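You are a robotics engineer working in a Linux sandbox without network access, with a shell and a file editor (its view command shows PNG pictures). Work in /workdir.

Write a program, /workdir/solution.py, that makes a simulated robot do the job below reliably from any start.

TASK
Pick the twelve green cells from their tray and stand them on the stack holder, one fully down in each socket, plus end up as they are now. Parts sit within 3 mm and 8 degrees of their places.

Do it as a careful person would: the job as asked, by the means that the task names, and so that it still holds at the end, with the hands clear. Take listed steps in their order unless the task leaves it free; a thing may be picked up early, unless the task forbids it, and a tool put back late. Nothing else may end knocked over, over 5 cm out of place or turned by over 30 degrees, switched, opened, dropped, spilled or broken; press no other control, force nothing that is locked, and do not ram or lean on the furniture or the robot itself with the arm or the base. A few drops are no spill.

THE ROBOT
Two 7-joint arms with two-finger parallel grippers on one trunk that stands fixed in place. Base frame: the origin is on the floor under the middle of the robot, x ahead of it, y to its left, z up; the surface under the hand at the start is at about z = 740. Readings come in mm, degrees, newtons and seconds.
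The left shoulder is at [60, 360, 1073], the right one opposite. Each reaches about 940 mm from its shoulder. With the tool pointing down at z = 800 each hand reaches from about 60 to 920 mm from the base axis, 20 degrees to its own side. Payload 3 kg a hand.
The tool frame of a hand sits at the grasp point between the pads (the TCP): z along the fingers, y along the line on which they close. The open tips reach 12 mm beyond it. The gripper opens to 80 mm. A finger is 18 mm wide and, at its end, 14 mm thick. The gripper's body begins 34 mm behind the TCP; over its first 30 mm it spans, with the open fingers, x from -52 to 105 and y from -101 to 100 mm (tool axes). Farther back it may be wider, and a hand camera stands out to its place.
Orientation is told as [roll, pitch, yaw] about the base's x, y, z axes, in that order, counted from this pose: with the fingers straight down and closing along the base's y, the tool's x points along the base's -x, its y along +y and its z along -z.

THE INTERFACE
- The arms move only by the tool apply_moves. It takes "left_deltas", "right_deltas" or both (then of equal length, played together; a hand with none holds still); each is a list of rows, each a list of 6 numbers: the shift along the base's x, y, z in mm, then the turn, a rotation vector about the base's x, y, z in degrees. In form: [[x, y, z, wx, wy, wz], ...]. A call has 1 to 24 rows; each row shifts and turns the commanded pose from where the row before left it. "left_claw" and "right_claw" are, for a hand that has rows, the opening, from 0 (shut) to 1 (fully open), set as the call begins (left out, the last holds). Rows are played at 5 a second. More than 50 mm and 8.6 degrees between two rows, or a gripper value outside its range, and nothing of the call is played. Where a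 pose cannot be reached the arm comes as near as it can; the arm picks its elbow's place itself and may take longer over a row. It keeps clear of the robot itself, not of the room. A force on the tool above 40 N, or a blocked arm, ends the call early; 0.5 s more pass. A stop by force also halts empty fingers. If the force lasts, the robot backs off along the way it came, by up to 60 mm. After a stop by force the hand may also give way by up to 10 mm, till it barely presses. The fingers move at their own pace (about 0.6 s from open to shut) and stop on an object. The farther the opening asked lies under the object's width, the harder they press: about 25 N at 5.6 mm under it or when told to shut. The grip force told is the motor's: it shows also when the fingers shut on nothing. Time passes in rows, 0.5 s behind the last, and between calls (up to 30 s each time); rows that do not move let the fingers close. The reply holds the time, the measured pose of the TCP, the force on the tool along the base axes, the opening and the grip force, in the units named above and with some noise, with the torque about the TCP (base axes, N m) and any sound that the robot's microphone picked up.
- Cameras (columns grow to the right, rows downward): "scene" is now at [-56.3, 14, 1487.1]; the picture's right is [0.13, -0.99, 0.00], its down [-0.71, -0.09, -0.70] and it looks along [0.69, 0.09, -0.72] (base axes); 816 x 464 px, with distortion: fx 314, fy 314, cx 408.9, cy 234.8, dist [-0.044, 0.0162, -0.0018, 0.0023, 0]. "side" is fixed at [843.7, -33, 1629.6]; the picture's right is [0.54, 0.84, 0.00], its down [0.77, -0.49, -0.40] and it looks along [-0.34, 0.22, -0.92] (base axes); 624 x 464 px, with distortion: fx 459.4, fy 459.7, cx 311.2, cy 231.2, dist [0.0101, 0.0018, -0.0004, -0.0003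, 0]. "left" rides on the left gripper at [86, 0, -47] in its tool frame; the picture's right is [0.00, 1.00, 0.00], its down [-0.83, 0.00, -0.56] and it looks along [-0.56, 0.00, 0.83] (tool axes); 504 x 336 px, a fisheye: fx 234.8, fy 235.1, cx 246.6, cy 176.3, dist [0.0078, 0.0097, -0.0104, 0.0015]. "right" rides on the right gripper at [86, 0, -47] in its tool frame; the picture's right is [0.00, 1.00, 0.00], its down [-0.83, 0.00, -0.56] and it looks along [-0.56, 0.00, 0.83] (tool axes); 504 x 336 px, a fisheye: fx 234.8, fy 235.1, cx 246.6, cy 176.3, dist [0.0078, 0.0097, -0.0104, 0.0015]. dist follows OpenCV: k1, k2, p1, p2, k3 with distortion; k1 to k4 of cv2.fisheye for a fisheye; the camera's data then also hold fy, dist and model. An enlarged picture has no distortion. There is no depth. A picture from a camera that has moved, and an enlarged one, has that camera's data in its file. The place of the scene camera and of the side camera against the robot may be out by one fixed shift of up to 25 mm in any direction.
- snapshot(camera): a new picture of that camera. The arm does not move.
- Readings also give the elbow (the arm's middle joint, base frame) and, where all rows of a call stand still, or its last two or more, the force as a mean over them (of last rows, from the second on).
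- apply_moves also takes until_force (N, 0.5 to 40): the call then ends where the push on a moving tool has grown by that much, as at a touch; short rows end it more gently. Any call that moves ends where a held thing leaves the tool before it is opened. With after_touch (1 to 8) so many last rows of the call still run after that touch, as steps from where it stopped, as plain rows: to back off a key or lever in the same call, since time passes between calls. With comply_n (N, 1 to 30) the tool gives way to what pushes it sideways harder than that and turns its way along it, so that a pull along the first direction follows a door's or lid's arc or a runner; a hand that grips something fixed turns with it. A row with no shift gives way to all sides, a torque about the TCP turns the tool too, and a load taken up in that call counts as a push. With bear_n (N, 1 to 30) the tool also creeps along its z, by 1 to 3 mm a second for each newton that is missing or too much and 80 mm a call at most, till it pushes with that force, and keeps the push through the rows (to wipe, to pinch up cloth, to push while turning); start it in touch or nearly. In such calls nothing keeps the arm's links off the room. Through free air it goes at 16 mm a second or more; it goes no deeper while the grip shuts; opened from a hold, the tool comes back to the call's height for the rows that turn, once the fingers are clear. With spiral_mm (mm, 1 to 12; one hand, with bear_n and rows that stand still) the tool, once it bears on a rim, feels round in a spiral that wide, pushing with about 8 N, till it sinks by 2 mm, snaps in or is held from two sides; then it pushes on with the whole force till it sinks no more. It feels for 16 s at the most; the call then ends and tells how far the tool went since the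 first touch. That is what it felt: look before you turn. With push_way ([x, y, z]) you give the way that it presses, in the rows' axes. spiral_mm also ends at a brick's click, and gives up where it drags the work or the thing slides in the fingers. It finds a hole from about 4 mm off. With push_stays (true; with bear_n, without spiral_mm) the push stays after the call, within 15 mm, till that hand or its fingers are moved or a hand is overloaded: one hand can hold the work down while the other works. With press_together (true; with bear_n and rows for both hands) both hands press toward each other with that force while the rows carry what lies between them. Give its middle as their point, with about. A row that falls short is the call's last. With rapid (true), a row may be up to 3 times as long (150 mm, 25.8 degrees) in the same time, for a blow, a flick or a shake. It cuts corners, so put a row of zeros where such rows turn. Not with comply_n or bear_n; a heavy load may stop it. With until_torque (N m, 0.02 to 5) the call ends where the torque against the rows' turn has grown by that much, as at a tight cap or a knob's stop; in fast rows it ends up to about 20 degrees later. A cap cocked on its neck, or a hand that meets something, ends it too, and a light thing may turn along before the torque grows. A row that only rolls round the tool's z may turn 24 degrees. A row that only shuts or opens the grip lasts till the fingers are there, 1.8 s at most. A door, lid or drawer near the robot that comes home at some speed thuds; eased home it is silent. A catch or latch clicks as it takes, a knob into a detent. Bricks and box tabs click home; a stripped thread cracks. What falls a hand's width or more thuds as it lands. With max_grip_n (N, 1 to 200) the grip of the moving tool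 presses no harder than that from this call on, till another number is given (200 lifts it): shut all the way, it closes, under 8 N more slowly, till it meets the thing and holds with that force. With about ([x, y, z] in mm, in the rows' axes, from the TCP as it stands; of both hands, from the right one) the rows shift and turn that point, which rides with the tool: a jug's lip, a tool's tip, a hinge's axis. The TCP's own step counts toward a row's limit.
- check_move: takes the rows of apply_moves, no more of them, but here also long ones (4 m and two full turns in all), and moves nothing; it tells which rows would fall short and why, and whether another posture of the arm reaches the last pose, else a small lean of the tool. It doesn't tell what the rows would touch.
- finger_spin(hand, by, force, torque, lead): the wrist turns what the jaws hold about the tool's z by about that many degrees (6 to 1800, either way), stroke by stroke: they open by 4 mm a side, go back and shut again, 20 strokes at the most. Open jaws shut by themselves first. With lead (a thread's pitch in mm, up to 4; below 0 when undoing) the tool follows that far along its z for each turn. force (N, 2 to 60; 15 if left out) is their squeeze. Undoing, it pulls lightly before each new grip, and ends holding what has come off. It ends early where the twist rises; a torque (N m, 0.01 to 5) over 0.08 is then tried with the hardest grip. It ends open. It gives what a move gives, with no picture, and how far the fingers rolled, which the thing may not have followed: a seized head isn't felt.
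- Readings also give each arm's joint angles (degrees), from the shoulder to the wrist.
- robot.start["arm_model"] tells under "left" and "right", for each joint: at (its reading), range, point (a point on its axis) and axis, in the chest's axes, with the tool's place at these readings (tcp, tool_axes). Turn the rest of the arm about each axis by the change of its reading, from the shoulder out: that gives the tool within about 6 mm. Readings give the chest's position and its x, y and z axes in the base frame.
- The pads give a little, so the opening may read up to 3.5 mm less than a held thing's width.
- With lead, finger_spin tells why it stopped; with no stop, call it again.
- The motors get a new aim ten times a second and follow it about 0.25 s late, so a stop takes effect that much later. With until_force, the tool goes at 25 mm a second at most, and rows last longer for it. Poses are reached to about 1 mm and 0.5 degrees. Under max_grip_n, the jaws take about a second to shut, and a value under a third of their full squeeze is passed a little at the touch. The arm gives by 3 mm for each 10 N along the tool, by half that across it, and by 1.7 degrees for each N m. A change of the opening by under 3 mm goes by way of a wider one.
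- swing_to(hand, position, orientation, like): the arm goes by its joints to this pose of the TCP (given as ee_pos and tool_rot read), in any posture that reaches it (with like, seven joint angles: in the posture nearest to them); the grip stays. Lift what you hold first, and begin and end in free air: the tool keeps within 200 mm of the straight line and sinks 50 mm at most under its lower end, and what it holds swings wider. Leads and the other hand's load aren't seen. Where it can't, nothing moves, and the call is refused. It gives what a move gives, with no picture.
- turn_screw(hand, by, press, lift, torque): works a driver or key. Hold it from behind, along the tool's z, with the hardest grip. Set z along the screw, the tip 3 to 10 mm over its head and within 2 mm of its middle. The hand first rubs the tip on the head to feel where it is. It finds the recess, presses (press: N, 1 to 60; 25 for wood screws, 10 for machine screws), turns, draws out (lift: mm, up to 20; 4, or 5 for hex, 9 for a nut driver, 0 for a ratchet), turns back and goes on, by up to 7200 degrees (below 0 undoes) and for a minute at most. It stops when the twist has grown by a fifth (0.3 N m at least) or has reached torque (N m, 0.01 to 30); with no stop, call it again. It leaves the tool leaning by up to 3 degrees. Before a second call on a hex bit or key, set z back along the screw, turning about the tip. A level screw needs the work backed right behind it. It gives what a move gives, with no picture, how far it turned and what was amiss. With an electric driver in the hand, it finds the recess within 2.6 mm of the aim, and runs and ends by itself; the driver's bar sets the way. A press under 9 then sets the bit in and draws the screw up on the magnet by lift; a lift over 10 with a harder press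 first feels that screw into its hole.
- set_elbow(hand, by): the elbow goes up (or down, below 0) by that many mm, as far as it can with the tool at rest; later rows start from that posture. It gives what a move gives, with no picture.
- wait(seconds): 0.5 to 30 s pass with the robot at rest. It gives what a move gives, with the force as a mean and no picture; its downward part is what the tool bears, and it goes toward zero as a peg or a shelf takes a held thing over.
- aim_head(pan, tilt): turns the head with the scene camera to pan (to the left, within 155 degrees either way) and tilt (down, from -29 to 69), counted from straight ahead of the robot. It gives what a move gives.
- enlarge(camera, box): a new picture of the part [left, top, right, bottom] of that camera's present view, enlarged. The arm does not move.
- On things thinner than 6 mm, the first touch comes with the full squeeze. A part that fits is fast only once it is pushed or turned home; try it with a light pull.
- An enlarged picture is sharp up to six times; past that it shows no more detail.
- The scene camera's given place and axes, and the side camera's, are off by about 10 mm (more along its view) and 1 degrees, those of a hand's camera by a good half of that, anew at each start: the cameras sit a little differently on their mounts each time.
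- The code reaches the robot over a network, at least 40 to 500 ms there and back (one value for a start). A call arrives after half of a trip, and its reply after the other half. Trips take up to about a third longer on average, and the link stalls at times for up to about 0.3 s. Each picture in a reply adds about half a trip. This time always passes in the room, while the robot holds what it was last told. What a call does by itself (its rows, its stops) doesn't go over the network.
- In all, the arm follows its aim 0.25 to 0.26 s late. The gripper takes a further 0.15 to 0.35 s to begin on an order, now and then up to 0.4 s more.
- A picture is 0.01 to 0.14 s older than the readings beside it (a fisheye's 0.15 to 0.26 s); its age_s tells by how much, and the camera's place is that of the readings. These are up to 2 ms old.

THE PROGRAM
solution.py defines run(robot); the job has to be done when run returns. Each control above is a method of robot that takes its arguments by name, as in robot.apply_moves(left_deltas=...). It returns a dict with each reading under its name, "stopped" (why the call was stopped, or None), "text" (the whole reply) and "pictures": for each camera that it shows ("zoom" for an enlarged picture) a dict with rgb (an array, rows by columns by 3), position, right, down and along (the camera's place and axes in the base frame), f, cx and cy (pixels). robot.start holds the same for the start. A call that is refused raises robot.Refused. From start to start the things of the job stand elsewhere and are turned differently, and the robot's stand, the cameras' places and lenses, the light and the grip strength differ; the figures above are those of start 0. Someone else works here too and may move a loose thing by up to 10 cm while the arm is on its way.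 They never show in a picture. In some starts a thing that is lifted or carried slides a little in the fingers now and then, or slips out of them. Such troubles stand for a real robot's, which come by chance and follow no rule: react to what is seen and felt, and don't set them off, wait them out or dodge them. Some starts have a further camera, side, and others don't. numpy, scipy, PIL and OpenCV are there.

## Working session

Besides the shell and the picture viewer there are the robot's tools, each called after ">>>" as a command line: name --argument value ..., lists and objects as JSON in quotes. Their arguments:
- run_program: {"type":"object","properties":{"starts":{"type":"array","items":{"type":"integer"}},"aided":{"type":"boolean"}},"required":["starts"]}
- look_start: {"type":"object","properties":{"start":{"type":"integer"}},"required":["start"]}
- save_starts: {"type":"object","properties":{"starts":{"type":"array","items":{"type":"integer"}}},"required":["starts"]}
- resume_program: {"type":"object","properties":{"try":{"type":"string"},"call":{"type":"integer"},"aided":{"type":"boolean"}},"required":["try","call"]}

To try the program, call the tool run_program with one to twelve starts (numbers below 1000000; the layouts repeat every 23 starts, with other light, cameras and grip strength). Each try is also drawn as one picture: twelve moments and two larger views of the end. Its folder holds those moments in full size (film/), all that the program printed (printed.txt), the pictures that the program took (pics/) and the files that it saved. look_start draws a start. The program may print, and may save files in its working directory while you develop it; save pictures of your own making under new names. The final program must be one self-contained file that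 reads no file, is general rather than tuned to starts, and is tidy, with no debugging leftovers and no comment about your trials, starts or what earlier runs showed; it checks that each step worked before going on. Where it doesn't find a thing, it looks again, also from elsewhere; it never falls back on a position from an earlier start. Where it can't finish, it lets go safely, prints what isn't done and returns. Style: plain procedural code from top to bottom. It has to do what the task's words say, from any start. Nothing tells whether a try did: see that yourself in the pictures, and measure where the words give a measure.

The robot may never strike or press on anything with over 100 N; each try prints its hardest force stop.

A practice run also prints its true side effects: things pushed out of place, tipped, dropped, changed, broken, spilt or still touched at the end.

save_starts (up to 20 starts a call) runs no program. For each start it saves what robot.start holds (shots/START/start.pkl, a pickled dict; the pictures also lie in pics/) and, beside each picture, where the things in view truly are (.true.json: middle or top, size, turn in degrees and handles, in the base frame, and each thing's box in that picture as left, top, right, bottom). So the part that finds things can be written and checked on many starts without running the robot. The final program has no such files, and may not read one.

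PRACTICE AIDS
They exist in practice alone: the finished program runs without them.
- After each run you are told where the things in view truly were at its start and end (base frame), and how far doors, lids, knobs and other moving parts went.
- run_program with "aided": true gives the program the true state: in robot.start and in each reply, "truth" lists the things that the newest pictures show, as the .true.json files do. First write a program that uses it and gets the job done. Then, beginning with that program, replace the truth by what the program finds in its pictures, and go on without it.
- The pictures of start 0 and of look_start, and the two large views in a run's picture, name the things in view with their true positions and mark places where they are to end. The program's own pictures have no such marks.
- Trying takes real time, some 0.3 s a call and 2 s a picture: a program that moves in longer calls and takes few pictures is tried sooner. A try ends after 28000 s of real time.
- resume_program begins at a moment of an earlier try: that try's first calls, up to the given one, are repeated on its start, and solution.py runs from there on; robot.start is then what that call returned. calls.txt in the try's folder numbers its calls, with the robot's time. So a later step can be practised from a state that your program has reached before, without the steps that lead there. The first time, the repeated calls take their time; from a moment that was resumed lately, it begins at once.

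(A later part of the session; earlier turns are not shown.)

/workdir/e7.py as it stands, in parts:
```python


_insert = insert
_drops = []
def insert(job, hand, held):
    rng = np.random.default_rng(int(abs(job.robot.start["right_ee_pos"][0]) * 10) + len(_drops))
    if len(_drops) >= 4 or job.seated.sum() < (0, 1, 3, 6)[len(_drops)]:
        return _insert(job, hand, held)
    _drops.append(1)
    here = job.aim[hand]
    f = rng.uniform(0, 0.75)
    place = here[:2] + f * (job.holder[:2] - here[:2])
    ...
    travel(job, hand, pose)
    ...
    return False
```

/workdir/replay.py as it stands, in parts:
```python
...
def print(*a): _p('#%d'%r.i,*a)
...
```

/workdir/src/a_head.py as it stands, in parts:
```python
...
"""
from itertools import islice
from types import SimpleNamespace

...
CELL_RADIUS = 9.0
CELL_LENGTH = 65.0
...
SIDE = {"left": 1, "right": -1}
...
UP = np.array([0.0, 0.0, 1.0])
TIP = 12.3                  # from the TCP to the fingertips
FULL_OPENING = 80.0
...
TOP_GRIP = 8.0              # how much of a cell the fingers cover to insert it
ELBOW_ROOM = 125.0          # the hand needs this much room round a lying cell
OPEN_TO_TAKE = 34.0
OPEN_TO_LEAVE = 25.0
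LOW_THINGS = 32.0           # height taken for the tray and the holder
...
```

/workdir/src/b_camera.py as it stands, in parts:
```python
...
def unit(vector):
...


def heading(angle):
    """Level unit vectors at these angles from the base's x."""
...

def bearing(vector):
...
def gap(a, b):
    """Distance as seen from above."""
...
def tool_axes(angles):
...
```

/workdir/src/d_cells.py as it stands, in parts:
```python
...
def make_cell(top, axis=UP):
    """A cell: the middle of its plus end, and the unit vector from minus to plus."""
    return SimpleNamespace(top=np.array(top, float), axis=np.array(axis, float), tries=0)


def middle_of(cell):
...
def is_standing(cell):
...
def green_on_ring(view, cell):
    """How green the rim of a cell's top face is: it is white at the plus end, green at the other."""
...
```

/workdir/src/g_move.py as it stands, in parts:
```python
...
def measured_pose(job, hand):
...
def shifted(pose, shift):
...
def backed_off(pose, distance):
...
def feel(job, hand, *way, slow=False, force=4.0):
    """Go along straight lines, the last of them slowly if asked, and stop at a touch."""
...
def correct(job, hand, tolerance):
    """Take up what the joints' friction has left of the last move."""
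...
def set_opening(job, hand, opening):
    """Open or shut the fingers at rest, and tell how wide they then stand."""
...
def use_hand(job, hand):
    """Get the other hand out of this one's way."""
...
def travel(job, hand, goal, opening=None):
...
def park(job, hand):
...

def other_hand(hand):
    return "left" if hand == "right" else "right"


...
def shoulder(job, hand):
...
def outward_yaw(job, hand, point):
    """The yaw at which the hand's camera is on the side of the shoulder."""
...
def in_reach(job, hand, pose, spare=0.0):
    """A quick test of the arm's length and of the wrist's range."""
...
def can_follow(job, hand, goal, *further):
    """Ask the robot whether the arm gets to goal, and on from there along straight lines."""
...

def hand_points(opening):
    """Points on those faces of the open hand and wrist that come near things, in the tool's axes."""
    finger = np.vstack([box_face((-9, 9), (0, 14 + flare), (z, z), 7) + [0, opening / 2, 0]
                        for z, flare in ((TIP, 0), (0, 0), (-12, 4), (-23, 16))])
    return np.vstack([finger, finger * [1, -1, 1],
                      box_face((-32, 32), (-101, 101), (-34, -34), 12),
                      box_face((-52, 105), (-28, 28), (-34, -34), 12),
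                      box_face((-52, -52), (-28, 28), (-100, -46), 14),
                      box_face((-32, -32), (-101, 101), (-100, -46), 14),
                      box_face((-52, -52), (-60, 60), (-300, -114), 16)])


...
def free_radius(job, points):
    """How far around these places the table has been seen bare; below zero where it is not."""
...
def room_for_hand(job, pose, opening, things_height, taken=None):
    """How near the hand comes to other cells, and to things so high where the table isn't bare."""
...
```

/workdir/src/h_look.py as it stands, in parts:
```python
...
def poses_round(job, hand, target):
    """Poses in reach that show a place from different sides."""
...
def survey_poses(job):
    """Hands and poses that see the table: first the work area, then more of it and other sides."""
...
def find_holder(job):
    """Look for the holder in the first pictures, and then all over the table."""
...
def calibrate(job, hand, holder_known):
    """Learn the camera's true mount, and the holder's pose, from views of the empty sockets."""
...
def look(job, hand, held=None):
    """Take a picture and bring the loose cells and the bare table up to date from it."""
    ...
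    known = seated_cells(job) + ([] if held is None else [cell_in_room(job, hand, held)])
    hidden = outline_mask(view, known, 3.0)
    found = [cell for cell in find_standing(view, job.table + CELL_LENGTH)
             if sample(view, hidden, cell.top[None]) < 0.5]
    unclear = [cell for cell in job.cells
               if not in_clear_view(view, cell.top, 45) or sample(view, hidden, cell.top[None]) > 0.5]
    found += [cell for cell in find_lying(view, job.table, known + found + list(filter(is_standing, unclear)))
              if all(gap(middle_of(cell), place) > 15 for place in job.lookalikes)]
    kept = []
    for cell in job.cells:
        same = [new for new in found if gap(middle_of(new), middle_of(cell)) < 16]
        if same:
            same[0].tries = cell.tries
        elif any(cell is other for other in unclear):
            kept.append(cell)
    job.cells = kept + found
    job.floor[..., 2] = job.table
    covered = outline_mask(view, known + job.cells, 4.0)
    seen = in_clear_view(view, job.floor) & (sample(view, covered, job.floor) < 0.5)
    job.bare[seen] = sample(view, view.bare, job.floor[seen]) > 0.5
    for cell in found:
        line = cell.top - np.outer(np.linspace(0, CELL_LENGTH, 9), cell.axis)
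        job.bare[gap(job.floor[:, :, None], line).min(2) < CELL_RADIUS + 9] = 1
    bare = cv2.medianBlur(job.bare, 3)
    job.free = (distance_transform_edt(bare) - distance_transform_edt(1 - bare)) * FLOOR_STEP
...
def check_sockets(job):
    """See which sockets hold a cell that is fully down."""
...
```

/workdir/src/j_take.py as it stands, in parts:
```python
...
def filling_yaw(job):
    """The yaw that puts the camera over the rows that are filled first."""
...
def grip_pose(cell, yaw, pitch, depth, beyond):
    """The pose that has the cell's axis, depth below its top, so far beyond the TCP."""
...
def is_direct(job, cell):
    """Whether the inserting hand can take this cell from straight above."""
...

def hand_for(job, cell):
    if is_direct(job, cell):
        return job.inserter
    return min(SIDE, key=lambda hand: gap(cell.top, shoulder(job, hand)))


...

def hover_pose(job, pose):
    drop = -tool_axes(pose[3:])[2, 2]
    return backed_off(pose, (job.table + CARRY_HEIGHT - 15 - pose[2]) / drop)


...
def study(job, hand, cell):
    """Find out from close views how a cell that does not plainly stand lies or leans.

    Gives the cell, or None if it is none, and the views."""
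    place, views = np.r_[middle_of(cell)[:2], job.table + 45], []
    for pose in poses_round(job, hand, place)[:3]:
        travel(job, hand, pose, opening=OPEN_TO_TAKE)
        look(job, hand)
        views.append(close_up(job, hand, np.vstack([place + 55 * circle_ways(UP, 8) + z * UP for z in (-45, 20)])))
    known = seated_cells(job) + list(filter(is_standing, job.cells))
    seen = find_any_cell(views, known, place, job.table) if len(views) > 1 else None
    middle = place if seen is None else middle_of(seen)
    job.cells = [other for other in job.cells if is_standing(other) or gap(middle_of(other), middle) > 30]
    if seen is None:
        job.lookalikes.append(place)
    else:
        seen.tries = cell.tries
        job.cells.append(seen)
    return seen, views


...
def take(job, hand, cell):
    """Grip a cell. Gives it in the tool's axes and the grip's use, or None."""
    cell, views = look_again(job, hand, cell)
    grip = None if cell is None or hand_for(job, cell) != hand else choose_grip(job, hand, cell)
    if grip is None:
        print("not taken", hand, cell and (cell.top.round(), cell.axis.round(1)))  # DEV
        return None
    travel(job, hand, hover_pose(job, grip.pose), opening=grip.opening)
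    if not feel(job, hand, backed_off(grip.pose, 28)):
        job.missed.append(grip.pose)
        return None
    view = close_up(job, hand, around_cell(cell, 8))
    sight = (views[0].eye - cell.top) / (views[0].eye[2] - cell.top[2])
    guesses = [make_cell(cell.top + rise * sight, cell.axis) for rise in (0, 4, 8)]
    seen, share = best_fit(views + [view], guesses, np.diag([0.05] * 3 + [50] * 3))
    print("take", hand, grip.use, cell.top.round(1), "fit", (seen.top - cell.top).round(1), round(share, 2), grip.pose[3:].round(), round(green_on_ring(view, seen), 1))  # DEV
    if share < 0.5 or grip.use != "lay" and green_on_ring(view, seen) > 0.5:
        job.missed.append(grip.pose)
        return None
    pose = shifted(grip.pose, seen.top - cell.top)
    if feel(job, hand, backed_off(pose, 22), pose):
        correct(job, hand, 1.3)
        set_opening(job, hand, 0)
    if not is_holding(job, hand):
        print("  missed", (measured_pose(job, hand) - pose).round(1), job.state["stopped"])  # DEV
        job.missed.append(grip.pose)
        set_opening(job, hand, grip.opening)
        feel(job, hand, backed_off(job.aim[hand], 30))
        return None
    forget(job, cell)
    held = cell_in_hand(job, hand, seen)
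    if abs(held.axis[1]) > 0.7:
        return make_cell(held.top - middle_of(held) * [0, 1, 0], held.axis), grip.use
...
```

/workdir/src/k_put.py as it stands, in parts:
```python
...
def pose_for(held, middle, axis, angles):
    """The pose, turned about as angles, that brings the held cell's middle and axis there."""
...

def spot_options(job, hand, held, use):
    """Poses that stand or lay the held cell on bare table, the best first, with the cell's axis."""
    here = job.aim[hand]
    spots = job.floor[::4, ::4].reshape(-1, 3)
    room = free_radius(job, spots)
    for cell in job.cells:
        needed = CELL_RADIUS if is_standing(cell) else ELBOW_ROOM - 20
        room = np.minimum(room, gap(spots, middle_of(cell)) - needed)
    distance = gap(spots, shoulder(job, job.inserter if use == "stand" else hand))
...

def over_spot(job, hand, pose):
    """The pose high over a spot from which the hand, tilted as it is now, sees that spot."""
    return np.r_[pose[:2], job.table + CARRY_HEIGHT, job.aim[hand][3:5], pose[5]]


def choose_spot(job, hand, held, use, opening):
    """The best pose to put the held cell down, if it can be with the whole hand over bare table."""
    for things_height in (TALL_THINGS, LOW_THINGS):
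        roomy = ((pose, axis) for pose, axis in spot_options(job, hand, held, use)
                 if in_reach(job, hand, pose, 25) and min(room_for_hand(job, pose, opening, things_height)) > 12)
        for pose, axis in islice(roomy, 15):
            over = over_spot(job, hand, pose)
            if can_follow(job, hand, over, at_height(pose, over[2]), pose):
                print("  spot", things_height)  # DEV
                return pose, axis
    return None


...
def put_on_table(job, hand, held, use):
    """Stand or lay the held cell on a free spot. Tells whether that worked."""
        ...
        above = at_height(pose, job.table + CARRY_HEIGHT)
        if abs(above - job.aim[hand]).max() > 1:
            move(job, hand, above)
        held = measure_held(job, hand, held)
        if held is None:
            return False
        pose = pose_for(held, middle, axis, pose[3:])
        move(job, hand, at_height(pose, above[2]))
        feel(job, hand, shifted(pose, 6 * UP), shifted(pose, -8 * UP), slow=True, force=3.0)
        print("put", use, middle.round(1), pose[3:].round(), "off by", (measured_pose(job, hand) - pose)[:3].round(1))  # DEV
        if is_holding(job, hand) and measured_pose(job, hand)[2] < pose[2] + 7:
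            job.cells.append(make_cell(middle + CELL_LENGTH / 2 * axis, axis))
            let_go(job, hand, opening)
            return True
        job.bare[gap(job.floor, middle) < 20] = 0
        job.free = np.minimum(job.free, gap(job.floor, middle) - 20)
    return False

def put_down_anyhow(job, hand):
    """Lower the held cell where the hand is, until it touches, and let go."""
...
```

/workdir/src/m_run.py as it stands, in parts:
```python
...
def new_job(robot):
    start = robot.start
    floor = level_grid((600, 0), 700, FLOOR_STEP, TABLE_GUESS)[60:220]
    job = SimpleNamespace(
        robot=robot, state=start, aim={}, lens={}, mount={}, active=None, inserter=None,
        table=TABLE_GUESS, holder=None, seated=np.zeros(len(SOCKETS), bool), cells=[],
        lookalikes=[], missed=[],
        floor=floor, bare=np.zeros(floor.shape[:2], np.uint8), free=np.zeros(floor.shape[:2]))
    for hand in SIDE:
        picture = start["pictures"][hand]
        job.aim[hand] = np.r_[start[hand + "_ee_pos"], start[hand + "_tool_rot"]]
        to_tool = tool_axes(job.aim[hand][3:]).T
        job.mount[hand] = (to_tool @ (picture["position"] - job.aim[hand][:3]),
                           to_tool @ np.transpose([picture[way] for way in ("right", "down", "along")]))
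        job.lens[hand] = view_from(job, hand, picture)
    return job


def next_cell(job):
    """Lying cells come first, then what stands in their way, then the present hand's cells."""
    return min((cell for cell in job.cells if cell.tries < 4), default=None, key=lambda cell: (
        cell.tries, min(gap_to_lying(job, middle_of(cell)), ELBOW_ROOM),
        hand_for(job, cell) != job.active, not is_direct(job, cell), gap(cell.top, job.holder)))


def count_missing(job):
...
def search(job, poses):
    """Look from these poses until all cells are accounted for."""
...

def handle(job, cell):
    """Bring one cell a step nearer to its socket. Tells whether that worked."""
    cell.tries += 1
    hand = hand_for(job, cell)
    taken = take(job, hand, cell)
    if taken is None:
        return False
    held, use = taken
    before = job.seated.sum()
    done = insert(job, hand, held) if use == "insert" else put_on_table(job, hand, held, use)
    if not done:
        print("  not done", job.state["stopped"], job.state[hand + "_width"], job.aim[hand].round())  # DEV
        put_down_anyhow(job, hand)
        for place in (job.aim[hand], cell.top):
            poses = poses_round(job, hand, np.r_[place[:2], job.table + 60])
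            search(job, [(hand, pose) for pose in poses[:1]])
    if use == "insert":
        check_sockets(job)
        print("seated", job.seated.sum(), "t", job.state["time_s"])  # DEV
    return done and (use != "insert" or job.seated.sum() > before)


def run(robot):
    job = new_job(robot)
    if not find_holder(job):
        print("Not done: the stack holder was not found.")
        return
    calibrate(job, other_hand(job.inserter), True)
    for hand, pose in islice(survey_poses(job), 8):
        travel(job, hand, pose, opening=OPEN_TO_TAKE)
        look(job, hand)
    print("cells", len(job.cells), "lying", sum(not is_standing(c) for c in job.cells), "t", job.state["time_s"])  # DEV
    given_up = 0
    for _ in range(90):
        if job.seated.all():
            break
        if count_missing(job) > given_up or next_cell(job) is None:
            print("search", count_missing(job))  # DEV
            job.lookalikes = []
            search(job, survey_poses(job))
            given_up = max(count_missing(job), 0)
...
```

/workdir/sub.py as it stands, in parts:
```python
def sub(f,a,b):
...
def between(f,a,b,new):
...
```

```bash
cd /workdir && cp -r src src_v3 && cat > /tmp/p1.py <<'E'
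exec(open('/workdir/sub.py').read())
sub('a_head.py','from itertools import islice\n','from functools import lru_cache\nfrom itertools import islice\n')
sub('a_head.py','ELBOW_ROOM = 125.0          # the hand needs this much room round a lying cell\n',
 'ELBOW_ROOM = 160.0          # the hand needs this much room round a lying cell\n'
 'RAISING_PITCH = -17.0       # of the hand as it takes a lying cell to stand it up\n'
 'RAISING_GRIP = 13.0         # how far from the plus end it takes it\n'
 'TRIES = 4                   # at one cell in one place\n')
sub('d_cells.py',', axis=np.array(axis, float), tries=0)',', axis=np.array(axis, float))')
sub('h_look.py','''    kept = []
    for cell in job.cells:
        same = [new for new in found if gap(middle_of(new), middle_of(cell)) < 16]
        if same:
            same[0].tries = cell.tries
        elif any(cell is other for other in unclear):
            kept.append(cell)
    job.cells = kept + found
''','''    job.cells = found + [cell for cell in unclear
                         if all(gap(middle_of(new), middle_of(cell)) >= 16 for new in found)]
''')
sub('g_move.py','def hand_points(opening):','@lru_cache\ndef hand_points(opening):')
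sub('g_move.py','''def other_hand(hand):''','''def unwind(job, hand):
    """Swing the arm back to its first posture if the shoulder has wound up towards its limits."""
    usual = job.robot.start[hand + "_joint angles"]
    if abs(job.state[hand + "_joint angles"][2] - usual[2]) > 85:
        high = np.array([480, 360 * SIDE[hand], job.table + 300, 0, 0, 0])
        travel(job, hand, high)
        try:
            job.state = job.robot.swing_to(hand=hand, position=high[:3].tolist(),
                                           orientation=high[3:].tolist(), like=list(map(float, usual)))
            job.aim[hand] = measured_pose(job, hand)
            print("unwound", hand, np.round(job.state[hand + "_joint angles"]), job.aim[hand].round(1), job.state["stopped"])  # DEV
        except job.robot.Refused as refusal:
            print("The arm stays in its posture:", refusal)


def other_hand(hand):''')
between('j_take.py','def hand_for(','def hover_pose(','''def tries_at(job, cell):
    """How often a cell in this place has been tried since the work last got on."""
    return sum(np.linalg.norm(middle_of(cell) - place) < 15 for place in job.tried)


def hand_for(job, cell):
    """The inserting hand if it will do; else the nearer one, and both in turn after failures."""
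    if is_direct(job, cell):
        return job.inserter
    nearer, farther = sorted(SIDE, key=lambda hand: gap(cell.top, shoulder(job, hand)))
    return farther if tries_at(job, cell) % 2 and gap(cell.top, shoulder(job, farther)) < 800 else nearer


def gap_to_lying(job, point):
    """How far a place is from the nearest lying cell."""
    return min((gap(point, middle_of(cell)) for cell in job.cells if not is_standing(cell)), default=1e3)


def standing_grips(job, hand, cell):
    """Ways to take a standing cell: cost, pose, opening and what to do with the cell next."""
    outward, own = outward_yaw(job, hand, cell.top), -SIDE[hand]
    yaws = outward + own * np.arange(-100, 190, 10.0)
    if is_direct(job, cell) and gap_to_lying(job, cell.top) > ELBOW_ROOM:
        for yaw in yaws:
            pose = grip_pose(cell, yaw, 0, TOP_GRIP, TIP)
            yield abs(yaw - filling_yaw(job)) / 30, pose, OPEN_TO_TAKE, "insert"
        return
    for yaw in yaws:
        yield abs(yaw - outward) / 30, grip_pose(cell, yaw, 0, 20, TIP), OPEN_TO_TAKE, "stand"
    for turn in range(140, 200, 10):
        for lean, beyond in ((10, 0), (20, 0), (28, 0), (35, 0), (35, 6), (42, 0), (42, 6)):
            pose = grip_pose(cell, outward + own * turn, lean, 11, beyond)
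            yield 4 + lean / 4 + beyond + abs(turn - 180) / 20, pose, OPEN_TO_TAKE, "stand"


def over_table(pitch):
    """How far beyond the TCP a lying cell must be for fingertips at this pitch to clear the table."""
    pitch = np.radians(abs(pitch))
    return TIP + (9 * np.sin(pitch) + 1.5 - CELL_RADIUS) / np.cos(pitch)


def lying_grips(cell):
    """Ways to take a lying or leaning cell, to stand it up or else to lay it where there is room."""
    rise = np.degrees(np.arcsin(cell.axis[2]))
    for quarter in range(-5, 6):
        yaw = bearing(cell.axis) + 90 * quarter
        camera_end = (-1, 0, 1, 0)[quarter % 4]
        for pitch in (RAISING_PITCH, 0, 15, 30, 40):
            laid_pitch = pitch - camera_end * rise
            if camera_end and -35 <= laid_pitch + 90 * camera_end <= 76:
                pose = grip_pose(cell, yaw, pitch, RAISING_GRIP, over_table(pitch))
                yield abs(pitch) / 5, pose, OPEN_TO_TAKE, "stand"
            if not -20 <= laid_pitch <= 43:
                continue
            beyond = max(over_table(pitch), over_table(laid_pitch))
            for offset in (0, -1, 1):
                cost = 23 + abs(pitch) / 5 + 2 * abs(offset)
                if camera_end:
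                    pose = grip_pose(cell, yaw, pitch, CELL_LENGTH / 2 + 18 * offset, beyond)
                    yield cost, pose, OPEN_TO_TAKE - 6, "lay"
                elif abs(rise) < 9:
                    pose = grip_pose(cell, yaw, pitch, CELL_LENGTH / 2, beyond)
                    yield cost + 10, shifted(pose, 4 * offset * heading(yaw)), FULL_OPENING - 1, "lay"


def choose_grip(job, hand, cell):
    """The best grip that the arm reaches, that spares other cells and has not failed; or None.

    Grips that rely on things being lower than usual wait while clearing cells away may help."""
    crowded = (not is_standing(cell) and tries_at(job, cell) < 2
               and any(is_standing(other) and gap(other.top, middle_of(cell)) < ELBOW_ROOM for other in job.cells))
    ranked = []
    for cost, pose, opening, use in standing_grips(job, hand, cell) if is_standing(cell) else lying_grips(cell):
        if in_reach(job, hand, pose):
            to_cells, to_things = room_for_hand(job, pose, opening, LOW_THINGS, cell)
            if to_cells > 2.5 and to_things > (2.5 if crowded else -25):
                cost += (10 * (not in_reach(job, hand, pose, 8)) - min(to_cells, to_things, 15)
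                         + 40 * (to_things < 2.5) + 30 * sum(abs(pose - old).max() < 3 for old in job.missed))
                ranked.append(SimpleNamespace(cost=cost, pose=pose, opening=opening, use=use))
    for grip in sorted(ranked, key=lambda grip: grip.cost)[:8]:
        use_hand(job, hand)
        if can_follow(job, hand, hover_pose(job, grip.pose), grip.pose):
            return grip
    return None


''')
sub('j_take.py','''        seen.tries = cell.tries
''','')
sub('j_take.py','''    grip = None if cell is None or hand_for(job, cell) != hand else choose_grip(job, hand, cell)
''','''    suited = cell is not None and (hand == job.inserter or not is_direct(job, cell))
    grip = choose_grip(job, hand, cell) if suited else None
''')
sub('j_take.py','''    if share < 0.5 or grip.use != "lay" and green_on_ring(view, seen) > 0.5:
''','''    wrong_end = unit(view.eye - seen.top) @ seen.axis > 0.3 and green_on_ring(view, seen) > 0.5
    if share < 0.5 or wrong_end and grip.use != "lay":
''')
sub('j_take.py','''    if feel(job, hand, backed_off(pose, 22), pose):
        correct(job, hand, 1.3)
        set_opening(job, hand, 0)
''','''    if feel(job, hand, backed_off(pose, 22), pose):
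        correct(job, hand, 1.3)
    if np.linalg.norm((measured_pose(job, hand) - pose)[:3]) < (3.0 if grip.use == "insert" else 4.5):
        set_opening(job, hand, 0)
''')
between('k_put.py','def spot_options(','def over_spot(','''def is_roomy(job, hand, pose, opening, things_height):
    return in_reach(job, hand, pose, 25) and min(room_for_hand(job, pose, opening, things_height)) > 12


def free_spots(job, hand, use):
    """Places on bare table for a cell that is to stand or lie there, the best first."""
    spots = job.floor[::4, ::4].reshape(-1, 3)
    room = free_radius(job, spots)
    for cell in job.cells:
        needed = CELL_RADIUS if is_standing(cell) else ELBOW_ROOM - 20
        room = np.minimum(room, gap(spots, middle_of(cell)) - needed)
    distance = gap(spots, shoulder(job, job.inserter if use == "stand" else hand))
    costs = (gap(spots, job.aim[hand]) / 25 + gap(spots, job.holder) / 50 + 30 * (distance > 760)
             - np.minimum(room, 50 if use == "stand" else 125))
    return [spots[index] for index in np.argsort(costs) if room[index] > 30 and distance[index] > 350]


def spot_options(job, hand, held, use):
    """Poses that stand or lay the held cell on bare table, the best first, with the cell's axis.

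    A cell is laid only so that it can be stood up from there."""
    here = job.aim[hand]
    twist = here[5] - outward_yaw(job, hand, here)
    lean = np.degrees(np.arctan2(held.axis[0], -held.axis[2]))
    turns = [twist] + sorted(-SIDE[hand] * np.arange(-90, 190, 45), key=lambda turn: abs(turn - twist))
    if use == "stand" and lean > 45:
        turns = (0, -30, 30, -60, 60, -85, 85)
    for spot in free_spots(job, hand, use)[:500]:
        outward = outward_yaw(job, hand, spot)
        for turn in turns:
            if use == "stand":
                yield pose_for(held, spot + CELL_LENGTH / 2 * UP, UP, [0, lean, outward + turn]), UP
                continue
            angles = [0, here[4], outward + turn]
            axis = unit(tool_axes(angles) @ held.axis * [1, 1, 0])
            laid = make_cell(spot + CELL_RADIUS * UP + CELL_LENGTH / 2 * axis, axis)
            raising = grip_pose(laid, bearing(-axis), RAISING_PITCH, RAISING_GRIP, over_table(RAISING_PITCH))
            if axis @ heading(outward) < -0.3 and is_roomy(job, hand, raising, OPEN_TO_TAKE, LOW_THINGS):
                yield pose_for(held, middle_of(laid), axis, angles), axis


''')
sub('k_put.py','''                 if in_reach(job, hand, pose, 25) and min(room_for_hand(job, pose, opening, things_height)) > 12)
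''','''                 if is_roomy(job, hand, pose, opening, things_height))
''')
sub('k_put.py','''        feel(job, hand, shifted(pose, 6 * UP), shifted(pose, -8 * UP), slow=True, force=3.0)
''','''        if any(feel(job, hand, shifted(pose, 6 * UP), force=3.0) for _ in range(2)):
            feel(job, hand, shifted(pose, -8 * UP), slow=True, force=3.0)
''')
sub('m_run.py','lookalikes=[], missed=[],','lookalikes=[], missed=[], tried=[],')
sub('m_run.py','''if cell.tries < 4), default=None, key=lambda cell: (
        cell.tries, min(''','''if tries_at(job, cell) < TRIES), default=None, key=lambda cell: (
        tries_at(job, cell), min(''')
between('m_run.py','def handle(',None,'''def handle(job, cell):
    """Bring one cell a step nearer to its socket. Tells whether it now stands where it should."""
    hand = hand_for(job, cell)
    unwind(job, hand)
    taken = take(job, hand, cell)
    if taken is None:
        return False
    held, use = taken
    before = job.seated.sum()
    done = insert(job, hand, held) if use == "insert" else put_on_table(job, hand, held, use)
    if not done:
        print("  not done", job.state["stopped"], job.state[hand + "_width"], job.aim[hand].round())  # DEV
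        put_down_anyhow(job, hand)
        for place in (job.aim[hand], cell.top):
            poses = poses_round(job, hand, np.r_[place[:2], job.table + 60])
            search(job, [(hand, pose) for pose in poses[:1]])
    if use == "insert":
        check_sockets(job)
        print("seated", job.seated.sum(), "t", job.state["time_s"])  # DEV
        return job.seated.sum() > before
    return done and use == "stand"


def fill_holder(job):
    """Survey the table and handle cell after cell, searching again whenever one is missing."""
    calibrate(job, other_hand(job.inserter), True)
    for hand, pose in islice(survey_poses(job), 8):
        travel(job, hand, pose, opening=OPEN_TO_TAKE)
        look(job, hand)
    print("cells", len(job.cells), "lying", sum(not is_standing(c) for c in job.cells), "t", job.state["time_s"])  # DEV
    given_up = 0
    for _ in range(80):
        if job.seated.all():
            return
        if count_missing(job) > given_up or next_cell(job) is None:
            print("search", count_missing(job))  # DEV
            job.lookalikes = []
            search(job, survey_poses(job))
            given_up = max(count_missing(job), 0)
        cell = next_cell(job)
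        if cell is None:
            return
        job.tried = [] if handle(job, cell) else job.tried + [middle_of(cell)]


def run(robot):
    job = new_job(robot)
    try:
        if find_holder(job):
            fill_holder(job)
        else:
            print("The stack holder was not found.")
    except robot.Refused as refusal:
        print("The robot refused a step:", refusal)
    for hand in SIDE:
        put_down_anyhow(job, hand)
        park(job, hand)
    print("Done." if job.seated.all() else f"Not done: {np.sum(~job.seated)} of the sockets are empty.")
''')
E
python3 /tmp/p1.py && ./build.sh e7.py
```

```text
1372 solution.py
```

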